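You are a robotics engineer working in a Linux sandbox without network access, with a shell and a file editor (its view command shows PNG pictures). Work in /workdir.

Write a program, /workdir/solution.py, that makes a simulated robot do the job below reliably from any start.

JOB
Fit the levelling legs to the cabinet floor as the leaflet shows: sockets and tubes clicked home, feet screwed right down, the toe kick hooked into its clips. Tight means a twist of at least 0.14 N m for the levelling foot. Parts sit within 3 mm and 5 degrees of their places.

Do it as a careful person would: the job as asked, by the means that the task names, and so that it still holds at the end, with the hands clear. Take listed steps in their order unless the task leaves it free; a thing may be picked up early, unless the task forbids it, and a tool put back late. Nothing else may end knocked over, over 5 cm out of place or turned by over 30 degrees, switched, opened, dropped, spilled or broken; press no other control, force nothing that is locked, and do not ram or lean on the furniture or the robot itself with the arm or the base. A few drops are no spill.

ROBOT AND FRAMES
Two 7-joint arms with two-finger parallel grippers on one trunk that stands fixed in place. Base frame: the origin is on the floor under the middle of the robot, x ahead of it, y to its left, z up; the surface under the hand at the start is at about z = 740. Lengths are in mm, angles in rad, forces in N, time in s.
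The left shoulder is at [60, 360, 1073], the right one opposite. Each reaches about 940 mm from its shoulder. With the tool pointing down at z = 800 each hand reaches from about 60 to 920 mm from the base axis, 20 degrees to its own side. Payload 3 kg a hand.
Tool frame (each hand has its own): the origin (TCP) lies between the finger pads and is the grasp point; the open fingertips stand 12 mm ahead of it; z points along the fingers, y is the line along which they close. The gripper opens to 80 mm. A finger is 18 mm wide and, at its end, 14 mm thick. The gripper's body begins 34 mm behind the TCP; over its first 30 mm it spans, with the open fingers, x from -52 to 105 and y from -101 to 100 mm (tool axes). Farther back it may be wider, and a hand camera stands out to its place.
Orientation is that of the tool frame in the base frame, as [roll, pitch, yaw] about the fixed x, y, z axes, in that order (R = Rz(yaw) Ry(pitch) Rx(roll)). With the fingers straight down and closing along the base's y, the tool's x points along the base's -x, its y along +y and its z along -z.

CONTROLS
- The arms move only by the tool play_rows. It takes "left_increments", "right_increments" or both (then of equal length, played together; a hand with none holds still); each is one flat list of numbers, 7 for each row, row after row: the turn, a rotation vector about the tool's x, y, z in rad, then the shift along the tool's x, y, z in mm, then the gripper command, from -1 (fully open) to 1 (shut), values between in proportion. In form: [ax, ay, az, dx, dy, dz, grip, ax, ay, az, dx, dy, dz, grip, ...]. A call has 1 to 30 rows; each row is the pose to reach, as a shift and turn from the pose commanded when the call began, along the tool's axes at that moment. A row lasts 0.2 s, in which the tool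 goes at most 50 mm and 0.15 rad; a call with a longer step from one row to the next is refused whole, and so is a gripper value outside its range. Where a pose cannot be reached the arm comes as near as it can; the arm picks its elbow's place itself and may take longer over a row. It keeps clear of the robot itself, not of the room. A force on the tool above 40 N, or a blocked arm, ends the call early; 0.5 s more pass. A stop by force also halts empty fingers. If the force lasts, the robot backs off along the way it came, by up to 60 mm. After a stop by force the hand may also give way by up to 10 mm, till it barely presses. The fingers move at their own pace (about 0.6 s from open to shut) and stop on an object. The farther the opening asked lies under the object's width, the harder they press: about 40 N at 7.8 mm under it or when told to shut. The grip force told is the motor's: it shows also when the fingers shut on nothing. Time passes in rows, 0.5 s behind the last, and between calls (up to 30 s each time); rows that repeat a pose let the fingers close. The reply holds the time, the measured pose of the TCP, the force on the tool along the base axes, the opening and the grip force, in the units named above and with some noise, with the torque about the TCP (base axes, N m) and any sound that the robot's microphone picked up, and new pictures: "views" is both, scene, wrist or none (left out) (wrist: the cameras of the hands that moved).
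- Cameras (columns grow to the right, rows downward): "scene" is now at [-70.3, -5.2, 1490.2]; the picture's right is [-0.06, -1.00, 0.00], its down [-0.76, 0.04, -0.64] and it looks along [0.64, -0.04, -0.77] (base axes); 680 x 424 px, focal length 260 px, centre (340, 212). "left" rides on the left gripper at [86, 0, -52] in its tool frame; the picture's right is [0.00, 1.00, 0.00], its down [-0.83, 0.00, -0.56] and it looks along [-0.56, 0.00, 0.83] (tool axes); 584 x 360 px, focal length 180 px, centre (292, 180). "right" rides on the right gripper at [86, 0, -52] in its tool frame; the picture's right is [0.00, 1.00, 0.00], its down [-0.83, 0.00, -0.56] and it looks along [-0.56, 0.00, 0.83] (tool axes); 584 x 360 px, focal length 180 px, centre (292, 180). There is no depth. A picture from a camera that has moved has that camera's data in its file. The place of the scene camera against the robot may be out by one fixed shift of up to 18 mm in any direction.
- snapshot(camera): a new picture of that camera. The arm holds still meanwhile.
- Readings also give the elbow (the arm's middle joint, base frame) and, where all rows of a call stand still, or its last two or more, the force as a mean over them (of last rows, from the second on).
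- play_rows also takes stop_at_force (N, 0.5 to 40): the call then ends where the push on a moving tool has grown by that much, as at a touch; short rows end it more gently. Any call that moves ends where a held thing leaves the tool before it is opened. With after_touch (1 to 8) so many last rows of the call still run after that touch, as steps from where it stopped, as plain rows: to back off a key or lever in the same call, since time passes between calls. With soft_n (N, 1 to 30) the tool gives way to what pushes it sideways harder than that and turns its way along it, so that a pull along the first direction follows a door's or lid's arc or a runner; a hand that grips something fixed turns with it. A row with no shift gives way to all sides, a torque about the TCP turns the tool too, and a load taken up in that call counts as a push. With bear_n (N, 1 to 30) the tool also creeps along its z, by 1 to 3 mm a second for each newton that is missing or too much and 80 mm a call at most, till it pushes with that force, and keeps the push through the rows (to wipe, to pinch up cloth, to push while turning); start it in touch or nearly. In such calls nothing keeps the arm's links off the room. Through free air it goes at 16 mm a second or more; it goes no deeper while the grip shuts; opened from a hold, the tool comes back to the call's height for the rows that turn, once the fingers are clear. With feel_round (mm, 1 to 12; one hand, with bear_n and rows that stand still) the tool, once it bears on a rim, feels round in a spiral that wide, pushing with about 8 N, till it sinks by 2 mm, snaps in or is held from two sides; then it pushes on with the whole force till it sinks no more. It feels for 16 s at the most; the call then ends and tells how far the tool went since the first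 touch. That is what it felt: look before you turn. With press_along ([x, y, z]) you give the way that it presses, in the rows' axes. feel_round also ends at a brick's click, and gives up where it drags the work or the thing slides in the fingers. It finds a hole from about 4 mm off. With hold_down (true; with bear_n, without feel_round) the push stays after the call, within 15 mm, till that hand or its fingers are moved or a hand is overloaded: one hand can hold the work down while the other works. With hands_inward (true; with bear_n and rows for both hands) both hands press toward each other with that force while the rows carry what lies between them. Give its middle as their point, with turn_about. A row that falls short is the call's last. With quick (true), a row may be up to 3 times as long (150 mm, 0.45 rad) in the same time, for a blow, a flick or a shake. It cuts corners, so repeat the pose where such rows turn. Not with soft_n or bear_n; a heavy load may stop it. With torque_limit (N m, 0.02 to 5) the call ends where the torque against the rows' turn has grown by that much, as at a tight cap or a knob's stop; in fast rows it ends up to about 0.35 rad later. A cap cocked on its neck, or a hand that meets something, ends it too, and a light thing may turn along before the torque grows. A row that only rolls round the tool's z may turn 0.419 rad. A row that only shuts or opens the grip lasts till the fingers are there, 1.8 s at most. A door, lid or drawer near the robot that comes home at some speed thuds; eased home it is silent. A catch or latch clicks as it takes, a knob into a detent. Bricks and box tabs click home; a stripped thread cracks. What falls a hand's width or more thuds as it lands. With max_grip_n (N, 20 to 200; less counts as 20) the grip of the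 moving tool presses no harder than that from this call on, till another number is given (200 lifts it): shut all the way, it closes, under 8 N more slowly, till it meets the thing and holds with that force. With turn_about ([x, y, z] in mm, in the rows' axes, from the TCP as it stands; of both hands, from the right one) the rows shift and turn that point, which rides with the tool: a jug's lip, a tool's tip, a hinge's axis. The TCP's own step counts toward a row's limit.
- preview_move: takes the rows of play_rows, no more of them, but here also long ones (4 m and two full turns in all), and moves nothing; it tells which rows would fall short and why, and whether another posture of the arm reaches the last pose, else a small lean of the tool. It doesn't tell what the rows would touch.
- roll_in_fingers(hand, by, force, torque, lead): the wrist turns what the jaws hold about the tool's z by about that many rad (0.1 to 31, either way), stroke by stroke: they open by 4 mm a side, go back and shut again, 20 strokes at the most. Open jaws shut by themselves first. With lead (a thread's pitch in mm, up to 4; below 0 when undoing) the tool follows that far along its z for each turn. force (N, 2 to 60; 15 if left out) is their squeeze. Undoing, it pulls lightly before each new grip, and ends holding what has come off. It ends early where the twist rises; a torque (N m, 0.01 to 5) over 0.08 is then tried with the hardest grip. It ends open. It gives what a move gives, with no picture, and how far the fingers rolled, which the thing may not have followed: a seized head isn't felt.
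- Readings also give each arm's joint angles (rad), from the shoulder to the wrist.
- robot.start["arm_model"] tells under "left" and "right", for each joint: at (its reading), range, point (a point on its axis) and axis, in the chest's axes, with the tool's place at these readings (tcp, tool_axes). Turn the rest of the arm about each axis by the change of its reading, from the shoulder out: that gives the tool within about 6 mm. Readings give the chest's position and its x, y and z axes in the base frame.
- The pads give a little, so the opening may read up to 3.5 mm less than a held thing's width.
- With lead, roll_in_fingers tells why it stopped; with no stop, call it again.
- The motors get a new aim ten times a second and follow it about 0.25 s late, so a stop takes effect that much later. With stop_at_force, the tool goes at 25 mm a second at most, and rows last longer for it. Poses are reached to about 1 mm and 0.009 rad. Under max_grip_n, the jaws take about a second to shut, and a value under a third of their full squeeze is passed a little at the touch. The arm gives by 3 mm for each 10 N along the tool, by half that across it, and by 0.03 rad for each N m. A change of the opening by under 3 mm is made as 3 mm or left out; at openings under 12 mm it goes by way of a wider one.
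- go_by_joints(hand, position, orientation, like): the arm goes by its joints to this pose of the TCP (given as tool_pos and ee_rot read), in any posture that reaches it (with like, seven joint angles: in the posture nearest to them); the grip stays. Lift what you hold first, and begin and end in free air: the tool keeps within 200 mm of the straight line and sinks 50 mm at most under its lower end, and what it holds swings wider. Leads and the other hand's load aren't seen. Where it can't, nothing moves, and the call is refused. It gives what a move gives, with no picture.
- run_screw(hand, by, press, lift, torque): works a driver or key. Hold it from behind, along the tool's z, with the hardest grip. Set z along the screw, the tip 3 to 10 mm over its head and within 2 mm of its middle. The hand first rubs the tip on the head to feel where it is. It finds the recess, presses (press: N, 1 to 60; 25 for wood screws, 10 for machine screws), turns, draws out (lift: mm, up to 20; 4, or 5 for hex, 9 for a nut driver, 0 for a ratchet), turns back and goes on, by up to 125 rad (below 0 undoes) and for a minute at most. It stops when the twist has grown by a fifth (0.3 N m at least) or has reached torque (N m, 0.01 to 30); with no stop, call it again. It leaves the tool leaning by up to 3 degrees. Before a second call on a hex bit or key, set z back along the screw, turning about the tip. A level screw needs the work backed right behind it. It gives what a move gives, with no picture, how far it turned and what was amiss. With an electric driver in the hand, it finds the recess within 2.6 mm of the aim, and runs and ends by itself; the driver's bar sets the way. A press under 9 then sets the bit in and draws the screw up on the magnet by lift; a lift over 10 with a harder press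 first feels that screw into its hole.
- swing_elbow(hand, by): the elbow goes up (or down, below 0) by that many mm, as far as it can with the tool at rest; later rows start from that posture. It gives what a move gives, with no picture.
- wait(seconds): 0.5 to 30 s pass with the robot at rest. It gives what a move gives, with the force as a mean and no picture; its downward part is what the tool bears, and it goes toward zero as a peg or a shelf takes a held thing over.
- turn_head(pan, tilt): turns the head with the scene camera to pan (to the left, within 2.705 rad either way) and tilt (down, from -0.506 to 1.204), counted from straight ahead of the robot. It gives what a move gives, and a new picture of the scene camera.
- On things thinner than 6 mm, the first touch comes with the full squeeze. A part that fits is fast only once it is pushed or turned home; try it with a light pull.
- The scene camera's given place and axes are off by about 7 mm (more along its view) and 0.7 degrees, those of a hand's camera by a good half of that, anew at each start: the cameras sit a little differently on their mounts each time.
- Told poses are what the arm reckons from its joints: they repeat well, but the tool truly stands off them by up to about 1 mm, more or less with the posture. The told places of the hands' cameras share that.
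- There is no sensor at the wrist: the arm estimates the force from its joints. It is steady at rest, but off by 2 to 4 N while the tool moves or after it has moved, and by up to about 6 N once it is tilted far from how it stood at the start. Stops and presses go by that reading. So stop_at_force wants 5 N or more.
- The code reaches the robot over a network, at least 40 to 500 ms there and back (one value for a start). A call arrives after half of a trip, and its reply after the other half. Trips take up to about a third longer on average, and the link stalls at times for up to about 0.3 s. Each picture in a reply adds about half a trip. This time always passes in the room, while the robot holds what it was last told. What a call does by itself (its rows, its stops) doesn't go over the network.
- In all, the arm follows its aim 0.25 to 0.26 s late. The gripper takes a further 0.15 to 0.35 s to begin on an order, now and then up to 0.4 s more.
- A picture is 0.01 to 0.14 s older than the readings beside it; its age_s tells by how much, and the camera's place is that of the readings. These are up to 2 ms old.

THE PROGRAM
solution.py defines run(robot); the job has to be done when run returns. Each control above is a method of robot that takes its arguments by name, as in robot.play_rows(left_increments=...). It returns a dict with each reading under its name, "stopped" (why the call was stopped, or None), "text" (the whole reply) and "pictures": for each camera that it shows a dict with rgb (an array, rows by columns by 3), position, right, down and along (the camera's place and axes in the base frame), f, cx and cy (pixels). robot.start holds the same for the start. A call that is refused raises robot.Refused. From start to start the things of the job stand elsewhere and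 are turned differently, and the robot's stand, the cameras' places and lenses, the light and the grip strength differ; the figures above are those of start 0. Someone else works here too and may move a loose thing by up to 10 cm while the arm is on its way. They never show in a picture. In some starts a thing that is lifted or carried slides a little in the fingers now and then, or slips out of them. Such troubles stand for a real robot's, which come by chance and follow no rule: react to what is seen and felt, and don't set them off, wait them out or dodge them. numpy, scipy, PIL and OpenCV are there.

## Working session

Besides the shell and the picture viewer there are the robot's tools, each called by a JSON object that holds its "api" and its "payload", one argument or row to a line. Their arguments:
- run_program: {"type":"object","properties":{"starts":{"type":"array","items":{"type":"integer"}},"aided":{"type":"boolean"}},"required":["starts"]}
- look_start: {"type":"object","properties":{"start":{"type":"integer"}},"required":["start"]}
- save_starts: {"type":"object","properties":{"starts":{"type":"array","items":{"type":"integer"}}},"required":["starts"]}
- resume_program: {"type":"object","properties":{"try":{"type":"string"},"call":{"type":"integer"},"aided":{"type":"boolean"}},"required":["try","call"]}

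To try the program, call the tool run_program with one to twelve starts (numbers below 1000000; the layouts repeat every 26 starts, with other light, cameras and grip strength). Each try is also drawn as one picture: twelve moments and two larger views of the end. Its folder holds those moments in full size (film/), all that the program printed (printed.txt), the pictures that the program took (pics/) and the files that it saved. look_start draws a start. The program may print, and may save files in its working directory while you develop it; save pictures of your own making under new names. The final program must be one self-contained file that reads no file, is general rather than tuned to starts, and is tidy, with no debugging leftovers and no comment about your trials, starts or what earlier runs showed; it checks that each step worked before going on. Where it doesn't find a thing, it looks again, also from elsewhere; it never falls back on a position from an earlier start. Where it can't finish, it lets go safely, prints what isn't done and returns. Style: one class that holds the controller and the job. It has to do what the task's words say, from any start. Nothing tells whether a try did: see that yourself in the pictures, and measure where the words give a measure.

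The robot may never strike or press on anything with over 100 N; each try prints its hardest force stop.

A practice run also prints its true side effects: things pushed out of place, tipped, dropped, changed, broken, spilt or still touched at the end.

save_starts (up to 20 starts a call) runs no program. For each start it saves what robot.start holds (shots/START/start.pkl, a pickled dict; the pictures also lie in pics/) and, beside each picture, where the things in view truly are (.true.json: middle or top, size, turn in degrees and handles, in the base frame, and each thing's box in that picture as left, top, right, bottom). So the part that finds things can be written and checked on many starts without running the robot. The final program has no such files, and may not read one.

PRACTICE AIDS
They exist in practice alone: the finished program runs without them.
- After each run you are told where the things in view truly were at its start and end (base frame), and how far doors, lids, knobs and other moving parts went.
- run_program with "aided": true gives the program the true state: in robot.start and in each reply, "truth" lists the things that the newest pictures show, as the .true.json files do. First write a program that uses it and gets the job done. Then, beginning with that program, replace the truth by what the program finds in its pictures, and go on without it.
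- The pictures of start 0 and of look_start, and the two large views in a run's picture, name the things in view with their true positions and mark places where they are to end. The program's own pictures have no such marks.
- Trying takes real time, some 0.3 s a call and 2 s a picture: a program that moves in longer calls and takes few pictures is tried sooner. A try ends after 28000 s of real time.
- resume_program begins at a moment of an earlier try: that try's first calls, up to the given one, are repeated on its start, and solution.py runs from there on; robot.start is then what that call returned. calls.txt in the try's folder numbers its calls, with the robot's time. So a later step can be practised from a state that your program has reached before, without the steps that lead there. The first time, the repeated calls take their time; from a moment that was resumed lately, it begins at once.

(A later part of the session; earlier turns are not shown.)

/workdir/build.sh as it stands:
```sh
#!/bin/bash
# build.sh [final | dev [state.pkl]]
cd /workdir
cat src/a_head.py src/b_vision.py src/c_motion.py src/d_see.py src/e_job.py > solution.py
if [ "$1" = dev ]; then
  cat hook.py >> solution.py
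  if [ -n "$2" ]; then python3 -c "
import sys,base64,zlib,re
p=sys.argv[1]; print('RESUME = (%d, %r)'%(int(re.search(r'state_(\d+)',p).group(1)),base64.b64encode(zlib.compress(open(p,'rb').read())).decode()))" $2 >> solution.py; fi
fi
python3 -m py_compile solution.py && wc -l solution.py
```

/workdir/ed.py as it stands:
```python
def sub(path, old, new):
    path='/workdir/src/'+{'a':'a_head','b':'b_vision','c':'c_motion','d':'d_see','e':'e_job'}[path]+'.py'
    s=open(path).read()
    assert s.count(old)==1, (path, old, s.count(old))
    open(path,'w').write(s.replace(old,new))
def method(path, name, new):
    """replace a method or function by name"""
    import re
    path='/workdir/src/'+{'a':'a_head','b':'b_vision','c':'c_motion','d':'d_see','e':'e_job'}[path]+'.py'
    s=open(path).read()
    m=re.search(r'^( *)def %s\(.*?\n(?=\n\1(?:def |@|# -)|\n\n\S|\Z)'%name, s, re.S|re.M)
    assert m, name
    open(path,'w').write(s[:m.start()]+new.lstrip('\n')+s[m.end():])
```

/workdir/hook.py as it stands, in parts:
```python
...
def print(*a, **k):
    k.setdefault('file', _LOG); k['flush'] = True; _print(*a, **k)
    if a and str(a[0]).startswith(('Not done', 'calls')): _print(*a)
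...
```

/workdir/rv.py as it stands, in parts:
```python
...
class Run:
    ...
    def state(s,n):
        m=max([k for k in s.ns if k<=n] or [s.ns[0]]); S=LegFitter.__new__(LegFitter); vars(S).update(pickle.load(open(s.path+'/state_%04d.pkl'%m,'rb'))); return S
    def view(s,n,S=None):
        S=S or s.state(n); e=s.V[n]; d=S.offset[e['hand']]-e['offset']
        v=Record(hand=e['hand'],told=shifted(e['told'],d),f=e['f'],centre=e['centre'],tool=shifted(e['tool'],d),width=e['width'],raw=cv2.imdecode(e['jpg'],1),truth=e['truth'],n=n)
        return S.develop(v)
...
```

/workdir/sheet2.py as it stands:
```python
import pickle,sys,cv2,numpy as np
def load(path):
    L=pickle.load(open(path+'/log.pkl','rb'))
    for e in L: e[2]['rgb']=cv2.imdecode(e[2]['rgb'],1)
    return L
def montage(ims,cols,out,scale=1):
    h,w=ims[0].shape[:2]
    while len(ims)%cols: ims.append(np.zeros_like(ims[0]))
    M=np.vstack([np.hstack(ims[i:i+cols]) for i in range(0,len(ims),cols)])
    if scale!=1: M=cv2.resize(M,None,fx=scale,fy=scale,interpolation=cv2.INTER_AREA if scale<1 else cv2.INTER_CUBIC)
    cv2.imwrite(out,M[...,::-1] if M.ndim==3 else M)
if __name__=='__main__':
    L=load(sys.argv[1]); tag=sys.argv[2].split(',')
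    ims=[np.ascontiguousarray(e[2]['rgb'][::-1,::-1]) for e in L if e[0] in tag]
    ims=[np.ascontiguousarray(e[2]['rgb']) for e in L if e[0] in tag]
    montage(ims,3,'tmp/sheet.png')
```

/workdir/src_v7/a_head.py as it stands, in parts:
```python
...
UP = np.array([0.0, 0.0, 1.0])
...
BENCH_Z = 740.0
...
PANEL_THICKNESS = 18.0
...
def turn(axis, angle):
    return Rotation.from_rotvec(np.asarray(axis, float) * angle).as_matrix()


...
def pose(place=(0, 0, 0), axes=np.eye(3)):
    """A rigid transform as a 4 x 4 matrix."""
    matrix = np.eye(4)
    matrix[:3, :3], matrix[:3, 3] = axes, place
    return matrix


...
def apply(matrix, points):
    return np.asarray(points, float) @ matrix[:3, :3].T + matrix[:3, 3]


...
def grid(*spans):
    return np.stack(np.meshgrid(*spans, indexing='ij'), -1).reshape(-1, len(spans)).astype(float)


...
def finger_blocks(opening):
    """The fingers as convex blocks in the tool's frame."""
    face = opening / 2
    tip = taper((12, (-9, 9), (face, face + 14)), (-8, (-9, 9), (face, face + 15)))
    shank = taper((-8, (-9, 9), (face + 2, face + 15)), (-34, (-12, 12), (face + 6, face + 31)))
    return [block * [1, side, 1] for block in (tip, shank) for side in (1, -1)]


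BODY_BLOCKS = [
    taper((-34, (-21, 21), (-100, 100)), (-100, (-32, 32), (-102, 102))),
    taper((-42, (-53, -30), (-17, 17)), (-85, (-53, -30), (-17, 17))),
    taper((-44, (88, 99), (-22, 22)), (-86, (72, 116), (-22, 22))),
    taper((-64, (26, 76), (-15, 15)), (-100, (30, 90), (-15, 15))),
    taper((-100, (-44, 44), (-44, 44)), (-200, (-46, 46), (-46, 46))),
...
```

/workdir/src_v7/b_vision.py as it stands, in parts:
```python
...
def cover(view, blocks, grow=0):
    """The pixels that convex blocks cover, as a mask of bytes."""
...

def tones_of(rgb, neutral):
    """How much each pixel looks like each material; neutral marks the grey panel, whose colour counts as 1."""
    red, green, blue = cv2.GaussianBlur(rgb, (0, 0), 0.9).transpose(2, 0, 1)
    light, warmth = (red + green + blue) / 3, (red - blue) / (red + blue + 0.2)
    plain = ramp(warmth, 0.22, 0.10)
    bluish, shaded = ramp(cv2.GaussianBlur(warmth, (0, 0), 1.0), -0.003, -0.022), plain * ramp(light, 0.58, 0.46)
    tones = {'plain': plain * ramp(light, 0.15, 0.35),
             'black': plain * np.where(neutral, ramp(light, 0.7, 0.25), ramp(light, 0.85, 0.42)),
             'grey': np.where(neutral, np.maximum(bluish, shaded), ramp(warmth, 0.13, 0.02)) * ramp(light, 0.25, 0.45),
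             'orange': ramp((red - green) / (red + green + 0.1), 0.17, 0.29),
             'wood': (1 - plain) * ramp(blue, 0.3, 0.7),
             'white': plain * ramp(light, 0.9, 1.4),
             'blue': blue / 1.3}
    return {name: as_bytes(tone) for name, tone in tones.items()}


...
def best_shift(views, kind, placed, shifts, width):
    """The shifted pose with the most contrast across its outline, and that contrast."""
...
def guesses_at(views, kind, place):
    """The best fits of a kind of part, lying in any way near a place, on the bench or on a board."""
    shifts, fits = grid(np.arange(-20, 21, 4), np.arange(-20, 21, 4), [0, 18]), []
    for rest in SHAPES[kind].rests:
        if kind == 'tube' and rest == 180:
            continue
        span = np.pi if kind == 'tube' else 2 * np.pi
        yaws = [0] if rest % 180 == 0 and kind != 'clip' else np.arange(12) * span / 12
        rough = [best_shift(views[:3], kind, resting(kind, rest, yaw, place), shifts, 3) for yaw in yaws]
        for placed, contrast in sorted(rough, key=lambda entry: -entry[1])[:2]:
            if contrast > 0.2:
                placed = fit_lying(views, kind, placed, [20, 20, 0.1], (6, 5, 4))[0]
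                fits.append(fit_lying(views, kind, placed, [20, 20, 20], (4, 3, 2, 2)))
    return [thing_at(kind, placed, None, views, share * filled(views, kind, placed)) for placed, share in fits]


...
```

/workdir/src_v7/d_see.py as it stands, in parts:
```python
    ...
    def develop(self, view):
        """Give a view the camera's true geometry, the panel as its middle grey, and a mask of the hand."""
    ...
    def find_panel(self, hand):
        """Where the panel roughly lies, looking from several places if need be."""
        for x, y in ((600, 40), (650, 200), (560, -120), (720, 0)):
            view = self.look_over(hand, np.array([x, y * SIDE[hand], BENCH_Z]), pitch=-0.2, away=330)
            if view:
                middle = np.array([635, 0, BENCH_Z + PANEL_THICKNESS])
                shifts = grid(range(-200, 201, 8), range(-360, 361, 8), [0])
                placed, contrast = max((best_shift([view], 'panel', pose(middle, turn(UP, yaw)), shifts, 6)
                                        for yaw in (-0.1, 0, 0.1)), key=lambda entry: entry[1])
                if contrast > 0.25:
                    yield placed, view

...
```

```bash
cd /workdir && cat > tmp/a.py <<'EOF'
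from rv import *
rows=[]
ims=[]
for p in sorted(glob.glob('runs/032_*')+glob.glob('runs/034_*')+glob.glob('runs/022_*')):
    if not os.path.exists(p+'/views.pkl'): continue
    R=Run(p); S=R.state(10**6)
    first={}
    for n in sorted(R.V): first.setdefault(R.V[n]['hand'],n)
    for h,n in first.items():
        v=R.view(n,S)
        fing=cover(v,[apply(v.tool,b) for b in finger_blocks(v.width)+BODY_BLOCKS[:1]],0)
        fing=cv2.erode(fing,np.ones((7,7)))>0
        px=v.raw[fing].astype(float); L=px.mean(1); 
        bright=np.median(px[L>np.percentile(L,60)],0)
        allp=v.raw.reshape(-1,3).astype(float); allp=allp[(allp.mean(1)>60)&(allp.max(1)<250)]
        w=(allp[:,0]-allp[:,2])/(allp[:,0]+allp[:,2])
        W=S.white[h]
        print(p[5:],h[0],n,'white',W.round(),'warm %.3f'%((W[0]-W[2])/(W[0]+W[2])),'fing',bright,'%.3f'%((bright[0]-bright[2])/(bright[0]+bright[2])),np.percentile(w,[2,5,10,20,50,80]).round(3))
        if p.endswith(('219','200','205','210')): ims.append(v.raw)
cv2.imwrite('tmp/o.png',np.vstack([np.hstack(ims[i:i+2]) for i in range(0,len(ims)-1,2)][:4])[:,:,::-1])
EOF
python3 tmp/a.py
```

```text
022_start104 r 6 white [117. 115. 112.] warm 0.022 fing [225. 225. 225.] 0.000 [-0.01  0.    0.    0.01  0.08  0.28]
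022_start104 l 44 white [138. 132. 130.] warm 0.030 fing [255. 255. 255.] 0.000 [0.01 0.02 0.03 0.03 0.25 0.29]
022_start109 r 6 white [129. 129. 129.] warm 0.002 fing [244. 248. 250.] -0.012 [-0.02 -0.01 -0.01  0.    0.21  0.27]
022_start109 l 44 white [125. 122. 125.] warm 0.000 fing [241. 241. 249.] -0.016 [-0.03 -0.01 -0.01  0.    0.2   0.26]
022_start110 r 6 white [120. 124. 130.] warm -0.040 fing [218. 224. 230.] -0.027 [-0.06 -0.05 -0.04 -0.04  0.13  0.22]
022_start110 l 44 white [138. 149. 160.] warm -0.074 fing [248. 255. 255.] -0.014 [-0.1  -0.08 -0.08 -0.07  0.15  0.18]
022_start111 r 6 white [143. 141. 137.] warm 0.021 fing [254. 252. 251.] 0.006 [0.   0.01 0.02 0.02 0.19 0.29]
022_start111 l 44 white [137. 138. 136.] warm 0.004 fing [243. 247. 249.] -0.012 [-0.02 -0.01  0.    0.    0.13  0.27]
022_start112 r 6 white [125. 127. 124.] warm 0.006 fing [240. 251. 249.] -0.018 [-0.02 -0.01  0.    0.01  0.2   0.26]
022_start112 l 44 white [119. 115. 108.] warm 0.048 fing [204. 204. 199.] 0.012 [0.01 0.01 0.03 0.05 0.06 0.3 ]
022_start113 r 7 white [139. 147. 150.] warm -0.038 fing [231. 246. 255.] -0.049 [-0.06 -0.05 -0.05 -0.04  0.18  0.22]
022_start113 l 45 white [145. 145. 143.] warm 0.007 fing [255. 255. 255.] 0.000 [-0.01  0.    0.01  0.01  0.23  0.27]
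022_start114 r 6 white [130. 129. 132.] warm -0.006 fing [228. 227. 234.] -0.013 [-0.03 -0.02 -0.01 -0.01  0.2   0.25]
022_start114 l 44 white [141. 141. 142.] warm -0.004 fing [253. 253. 255.] -0.004 [-0.02 -0.01 -0.    0.    0.23  0.26]
022_start115 r 6 white [136. 130. 124.] warm 0.046 fing [251. 246. 241.] 0.020 [0.01 0.03 0.04 0.05 0.14 0.31]
022_start115 l 44 white [148. 147. 143.] warm 0.017 fing [243. 247. 247.] -0.008 [-0.01  0.01  0.01  0.02  0.21  0.28]
022_start116 r 6 white [129. 133. 131.] warm -0.008 fing [234. 246. 250.] -0.033 [-0.03 -0.02 -0.01 -0.    0.22  0.26]
022_start116 l 44 white [121. 119. 114.] warm 0.030 fing [230. 233. 231.] -0.002 [-0.    0.01  0.02  0.03  0.24  0.29]
022_start117 r 6 white [113. 119. 128.] warm -0.062 fing [197. 209. 225.] -0.066 [-0.08 -0.08 -0.07 -0.06  0.04  0.2 ]
022_start117 l 47 white [124. 125. 133.] warm -0.035 fing [206. 214. 229.] -0.053 [-0.06 -0.05 -0.04 -0.03  0.18  0.23]
022_start118 r 7 white [141. 145. 143.] warm -0.007 fing [230. 237. 240.] -0.021 [-0.03 -0.02 -0.02 -0.01  0.21  0.25]
022_start118 l 45 white [150. 149. 143.] warm 0.024 fing [254. 254. 254.] 0.000 [0.01 0.01 0.02 0.03 0.24 0.28]
022_start129 r 7 white [138. 146. 150.] warm -0.043 fing [255. 255. 255.] 0.000 [-0.06 -0.05 -0.04 -0.04  0.18  0.22]
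022_start129 l 45 white [120. 130. 133.] warm -0.051 fing [248. 255. 255.] -0.014 [-0.07 -0.06 -0.06 -0.05  0.17  0.21]
032_start200 r 7 white [129. 132. 124.] warm 0.020 fing [233. 241. 236.] -0.006 [-0.01 -0.01 -0.    0.02  0.23  0.28]
032_start200 l 45 white [120. 121. 112.] warm 0.034 fing [202. 207. 201.] 0.002 [-0.01 -0.01  0.    0.01  0.03  0.24]
032_start201 r 6 white [138. 131. 123.] warm 0.057 fing [235. 230. 222.] 0.028 [0.02 0.03 0.04 0.06 0.26 0.31]
032_start201 l 44 white [122. 114. 106.] warm 0.070 fing [216. 209. 203.] 0.031 [0.02 0.03 0.04 0.05 0.11 0.32]
032_start202 r 6 white [108. 105. 100.] warm 0.038 fing [208. 210. 205.] 0.007 [-0.    0.    0.01  0.03  0.05  0.29]
032_start202 l 44 white [108. 110. 108.] warm -0.002 fing [189. 196. 198.] -0.023 [-0.04 -0.04 -0.02 -0.02  0.    0.21]
032_start203 r 6 white [111. 109. 107.] warm 0.018 fing [202. 198. 195.] 0.018 [0.   0.01 0.01 0.02 0.04 0.27]
032_start203 l 44 white [120. 125. 126.] warm -0.024 fing [226. 232. 236.] -0.022 [-0.04 -0.03 -0.03 -0.02  0.09  0.23]
032_start204 r 4 white [133. 133. 132.] warm 0.004 fing [224. 224. 228.] -0.009 [-0.02 -0.01 -0.01 -0.01  0.08  0.26]
032_start204 l 42 white [121. 122. 118.] warm 0.013 fing [219. 220. 219.] 0.000 [-0.01 -0.01  0.    0.01  0.06  0.27]
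032_start205 r 4 white [111. 101.  87.] warm 0.121 fing [184. 171. 156.] 0.082 [0.07 0.07 0.08 0.1  0.12 0.27]
032_start205 l 42 white [114. 114. 104.] warm 0.046 fing [184. 187. 178.] 0.017 [0.   0.01 0.02 0.04 0.06 0.3 ]
032_start206 r 7 white [149. 152. 145.] warm 0.014 fing [238. 243. 241.] -0.006 [-0.01 -0.01 -0.    0.01  0.22  0.27]
032_start206 l 45 white [148. 147. 138.] warm 0.035 fing [250. 252. 245.] 0.010 [0.01 0.02 0.03 0.03 0.25 0.29]
032_start207 r 7 white [129. 122. 116.] warm 0.053 fing [208. 199. 195.] 0.032 [0.02 0.03 0.04 0.04 0.07 0.31]
032_start207 l 45 white [109. 110. 105.] warm 0.019 fing [186. 189. 187.] -0.003 [-0.02 -0.01 -0.01  0.    0.02  0.23]
032_start208 r 7 white [111. 119. 125.] warm -0.059 fing [192. 209. 221.] -0.070 [-0.09 -0.08 -0.07 -0.06 -0.04  0.18]
032_start208 l 51 white [100. 107. 105.] warm -0.024 fing [198. 211. 209.] -0.027 [-0.05 -0.04 -0.03 -0.03 -0.01  0.22]
032_start209 r 6 white [133. 132. 127.] warm 0.023 fing [217. 218. 215.] 0.005 [-0.01  0.    0.01  0.02  0.24  0.28]
032_start209 l 44 white [145. 147. 144.] warm 0.003 fing [255. 255. 255.] 0.000 [-0.01 -0.01  0.    0.01  0.23  0.27]
032_start210 r 6 white [114. 118. 118.] warm -0.017 fing [192. 201. 206.] -0.035 [-0.05 -0.04 -0.04 -0.03  0.07  0.24]
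032_start210 l 44 white [115. 120. 121.] warm -0.025 fing [184. 197. 206.] -0.056 [-0.06 -0.05 -0.03 -0.02  0.18  0.24]
032_start211 r 4 white [128. 129. 128.] warm 0.000 fing [251. 253. 254.] -0.006 [-0.02 -0.01 -0.01  0.    0.18  0.26]
032_start211 l 42 white [119. 117. 116.] warm 0.013 fing [225. 223. 227.] -0.004 [-0.01 -0.01 -0.    0.01  0.06  0.27]
034_start212 r 7 white [154. 159. 166.] warm -0.038 fing [253. 254. 255.] -0.004 [-0.06 -0.05 -0.04 -0.03  0.18  0.22]
034_start212 l 45 white [125. 128. 136.] warm -0.042 fing [253. 255. 255.] -0.004 [-0.06 -0.05 -0.04 -0.04  0.17  0.22]
034_start213 r 6 white [132. 131. 126.] warm 0.025 fing [222. 226. 224.] -0.004 [-0.01  0.    0.02  0.03  0.23  0.29]
034_start213 l 44 white [136. 138. 136.] warm 0.000 fing [254. 255. 255.] -0.002 [-0.02 -0.01 -0.    0.    0.22  0.26]
034_start214 r 6 white [119. 123. 125.] warm -0.025 fing [207. 220. 230.] -0.053 [-0.06 -0.05 -0.04 -0.03  0.18  0.23]
034_start214 l 44 white [124. 125. 129.] warm -0.020 fing [225. 229. 239.] -0.030 [-0.04 -0.03 -0.03 -0.02  0.1   0.24]
034_start215 r 6 white [107. 109. 108.] warm -0.005 fing [209. 215. 218.] -0.021 [-0.03 -0.03 -0.02 -0.02  0.    0.24]
034_start215 l 44 white [127. 122. 118.] warm 0.037 fing [237. 231. 228.] 0.019 [0.01 0.02 0.02 0.03 0.12 0.3 ]
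034_start216 r 6 white [116. 114. 112.] warm 0.018 fing [204. 206. 206.] -0.005 [-0.02 -0.01 -0.01  0.    0.07  0.27]
034_start216 l 44 white [ 98. 100.  98.] warm -0.003 fing [185. 193. 194.] -0.024 [-0.04 -0.03 -0.02 -0.02  0.    0.22]
034_start217 r 7 white [136. 135. 126.] warm 0.038 fing [237. 241. 234.] 0.006 [0.   0.01 0.02 0.03 0.2  0.29]
034_start217 l 45 white [132. 133. 128.] warm 0.015 fing [238. 246. 244.] -0.012 [-0.02 -0.01  0.01  0.01  0.15  0.28]
034_start218 r 6 white [135. 127. 122.] warm 0.051 fing [228. 220. 216.] 0.027 [0.02 0.02 0.03 0.05 0.14 0.31]
034_start218 l 44 white [134. 126. 121.] warm 0.051 fing [247. 238. 233.] 0.029 [0.02 0.03 0.03 0.04 0.13 0.31]
034_start219 r 6 white [128. 128. 128.] warm 0.000 fing [231. 248. 254.] -0.047 [-0.1  -0.09 -0.08 -0.08  0.14  0.18]
034_start220 r 6 white [121. 124. 119.] warm 0.008 fing [215. 224. 223.] -0.018 [-0.03 -0.02 -0.01  0.    0.21  0.26]
034_start220 l 44 white [114. 114. 111.] warm 0.013 fing [205. 208. 208.] -0.007 [-0.02 -0.01 -0.01 -0.01  0.08  0.26]
034_start221 r 6 white [99. 98. 94.] warm 0.026 fing [198. 200. 197.] 0.003 [-0.01 -0.01  0.01  0.01  0.03  0.28]
034_start221 l 44 white [124. 119. 114.] warm 0.042 fing [233. 227. 223.] 0.022 [0.01 0.02 0.02 0.04 0.15 0.3 ]
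034_start222 r 7 white [122. 121. 118.] warm 0.017 fing [198. 199. 199.] -0.003 [-0.02 -0.01  0.    0.01  0.21  0.27]
034_start222 l 45 white [122. 123. 121.] warm 0.004 fing [185. 190. 191.] -0.016 [-0.03 -0.02 -0.01 -0.01  0.01  0.24]
034_start223 r 6 white [120. 126. 134.] warm -0.055 fing [197. 210. 223.] -0.062 [-0.09 -0.07 -0.06 -0.06  0.14  0.2 ]
034_start223 l 50 white [123. 132. 143.] warm -0.075 fing [223. 238. 252.] -0.061 [-0.1  -0.08 -0.07 -0.07  0.14  0.19]
```

View /workdir/tmp/o.png

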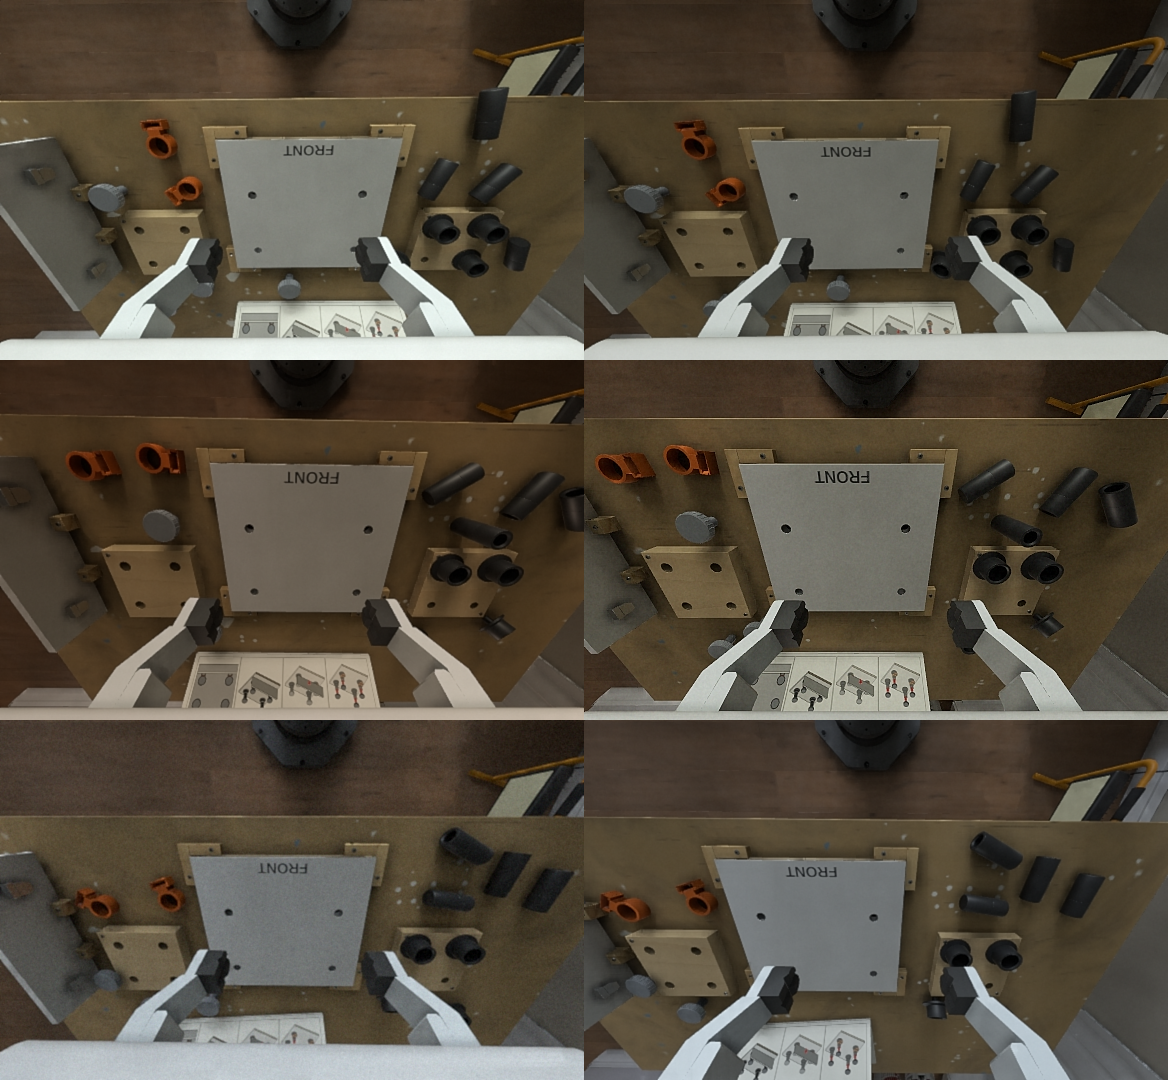

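```bash
cd /workdir && cp -r src src_v8 && cat > tmp/e.py <<'EOF'
from ed import *
sub('b','''def tones_of(rgb, neutral):''','''def grey_of(view):
    """The colour that grey has in a view: that of the least warm among its well lit pixels."""
    colours = view.raw[(view.visible > 0) & (view.raw.mean(2) > 50)].astype(float)
    warmth = (colours[:, 0] - colours[:, 2]) / colours.sum(1)
    return np.median(colours[warmth <= np.percentile(warmth, 20)], 0)


def tones_of(rgb, neutral):''')
sub('d','''            if view:
                middle = np.array([635, 0, BENCH_Z + PANEL_THICKNESS])
''','''            if view:
                self.white[hand] = grey_of(view)
                self.develop(view)
                middle = np.array([635, 0, BENCH_Z + PANEL_THICKNESS])
''')
sub('d','if contrast > 0.25:\n                    yield','if contrast > 0.2:\n                    yield')
EOF
python3 tmp/e.py && cat > tmp/a.py <<'EOF'
from rv import *
for p in sorted(glob.glob('runs/032_*')+glob.glob('runs/034_*')+glob.glob('runs/022_*')):
    if not os.path.exists(p+'/views.pkl'): continue
    R=Run(p); S=R.state(10**6); P=S.panel.pose[:3,3] if S.panel else np.array([610,-60,758.]); S.panel=None
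    first={}
    for n in sorted(R.V): first.setdefault(R.V[n]['hand'],n)
    out=p[5:]
    for h,n in first.items():
        W=S.white[h]; S.mount[h]=np.zeros(6)
        v=R.view(n,S); S.white[h]=grey_of(v); S.develop(v)
        middle = np.array([635, 0, 758.]); shifts = grid(range(-200, 201, 8), range(-360, 361, 8), [0])
        placed, contrast = max((best_shift([v], 'panel', pose(middle, turn(UP, yaw)), shifts, 6) for yaw in (-0.1, 0, 0.1)), key=lambda e: e[1])
        out+=' | %s %s %s c%.2f'%(h[0],(S.white[h]/W).round(2),(placed[:2,3]-P[:2]).round(),contrast)
    print(out)
EOF
python3 tmp/a.py
```

```text
022_start104 | r [1.03 1.02 1.03] [-6.  2.] c0.65 | l [1.03 1.03 1.03] [-6.  2.] c0.60
022_start109 | r [1.02 1.02 1.03] [3. 4.] c0.64 | l [1.06 1.07 1.06] [3. 4.] c0.53
022_start110 | r [1.   1.   0.99] [-5. -8.] c0.62 | l [0.99 0.99 0.99] [3. 0.] c0.68
022_start111 | r [0.94 0.94 0.94] [-4.  2.] c0.49 | l [0.98 0.98 0.98] [-4.  2.] c0.45
022_start112 | r [1.06 1.06 1.06] [ 2. -2.] c0.50 | l [0.98 0.97 0.98] [-6. -2.] c0.43
022_start113 | r [1.01 1.01 1.01] [ 3. -1.] c0.67 | l [1.07 1.07 1.06] [-5. -1.] c0.44
022_start114 | r [0.92 0.91 0.92] [ 3. -7.] c0.57 | l [1.02 1.02 1.02] [3. 1.] c0.70
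022_start115 | r [1.04 1.04 1.03] [-5.  1.] c0.43 | l [1.02 1.02 1.02] [ -5. -15.] c0.43
022_start116 | r [1.02 1.01 1.01] [ 1. -2.] c0.58 | l [1.06 1.05 1.05] [  1. -10.] c0.45
022_start117 | r [0.97 0.97 0.97] [-6. -0.] c0.42 | l [1.01 1.01 1.  ] [ -6. -16.] c0.40
022_start118 | r [1.01 1.01 1.01] [ 3. -4.] c0.69 | l [1.01 1.01 1.01] [3. 4.] c0.51
022_start129 | r [1.07 1.08 1.07] [-5.  1.] c0.69 | l [1.08 1.08 1.08] [3. 1.] c0.56
032_start200 | r [1.   0.99 0.99] [ 3. -5.] c0.69 | l [0.89 0.89 0.9 ] [3. 3.] c0.74
032_start201 | r [1.02 1.02 1.02] [4. 3.] c0.60 | l [1.   1.   1.01] [4. 3.] c0.73
032_start202 | r [1.08 1.09 1.09] [-2. -4.] c0.68 | l [0.95 0.95 0.94] [-2.  4.] c0.70
032_start203 | r [1.01 1.01 1.01] [-0. -3.] c0.74 | l [1.   0.99 1.  ] [-0. -3.] c0.71
032_start204 | r [0.94 0.94 0.94] [ 2. -8.] c0.69 | l [0.97 0.96 0.97] [-6. -0.] c0.73
032_start205 | r [0.98 0.98 1.  ] [ 0. -5.] c0.67 | l [1.02 1.01 1.02] [0. 3.] c0.69
032_start206 | r [0.93 0.92 0.92] [2. 4.] c0.65 | l [1.01 1.02 1.01] [-6. -4.] c0.43
032_start207 | r [0.93 0.93 0.93] [ 3. -3.] c0.70 | l [0.94 0.95 0.95] [ 3. -3.] c0.75
032_start208 | r [0.93 0.92 0.93] [ 0. -6.] c0.36 | l [1.03 1.03 1.04] [ 0. 10.] c0.54
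032_start209 | r [1.02 1.02 1.02] [-1. -6.] c0.58 | l [0.94 0.93 0.94] [-1.  2.] c0.71
032_start210 | r [1. 1. 1.] [1. 2.] c0.71 | l [0.98 0.98 0.98] [ 9. -6.] c0.52
032_start211 | r [1.04 1.04 1.04] [ 3. -8.] c0.53 | l [1.07 1.07 1.08] [ 3. -8.] c0.64
034_start212 | r [0.99 0.99 0.99] [-3. -5.] c0.44 | l [1.03 1.03 1.02] [-3. -5.] c0.64
034_start213 | r [0.99 0.99 1.  ] [-4.  8.] c0.42 | l [1.01 1.01 1.01] [4. 8.] c0.70
034_start214 | r [1.03 1.02 1.02] [ 3. 11.] c0.36 | l [1. 1. 1.] [-5.  3.] c0.64
034_start215 | r [1.04 1.05 1.05] [-6. -5.] c0.59 | l [1.01 1.01 1.01] [2. 3.] c0.73
034_start216 | r [1. 1. 1.] [0. 2.] c0.67 | l [0.99 1.   1.  ] [0. 2.] c0.69
034_start217 | r [1.01 1.01 1.02] [ 1. -1.] c0.58 | l [1.01 1.02 1.01] [-7. -1.] c0.43
034_start218 | r [0.96 0.96 0.96] [-1.  1.] c0.64 | l [0.93 0.93 0.93] [-1.  1.] c0.72
034_start219 | r [1.04 1.12 1.21] [-7. -4.] c0.37
034_start220 | r [1.01 1.01 1.01] [-10.   2.] c0.61 | l [0.96 0.95 0.95] [-2.  2.] c0.65
034_start221 | r [1.04 1.04 1.04] [ 1. -3.] c0.68 | l [1. 1. 1.] [-7.  5.] c0.70
034_start222 | r [1.02 1.02 1.03] [ 3. -2.] c0.60 | l [0.88 0.89 0.88] [ 3. -2.] c0.66
034_start223 | r [1.02 1.02 1.02] [1. 4.] c0.41 | l [1.   1.   0.99] [1. 4.] c0.68
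```

```bash
cd /workdir && ./build.sh dev
```

```text
1806 solution.py
```

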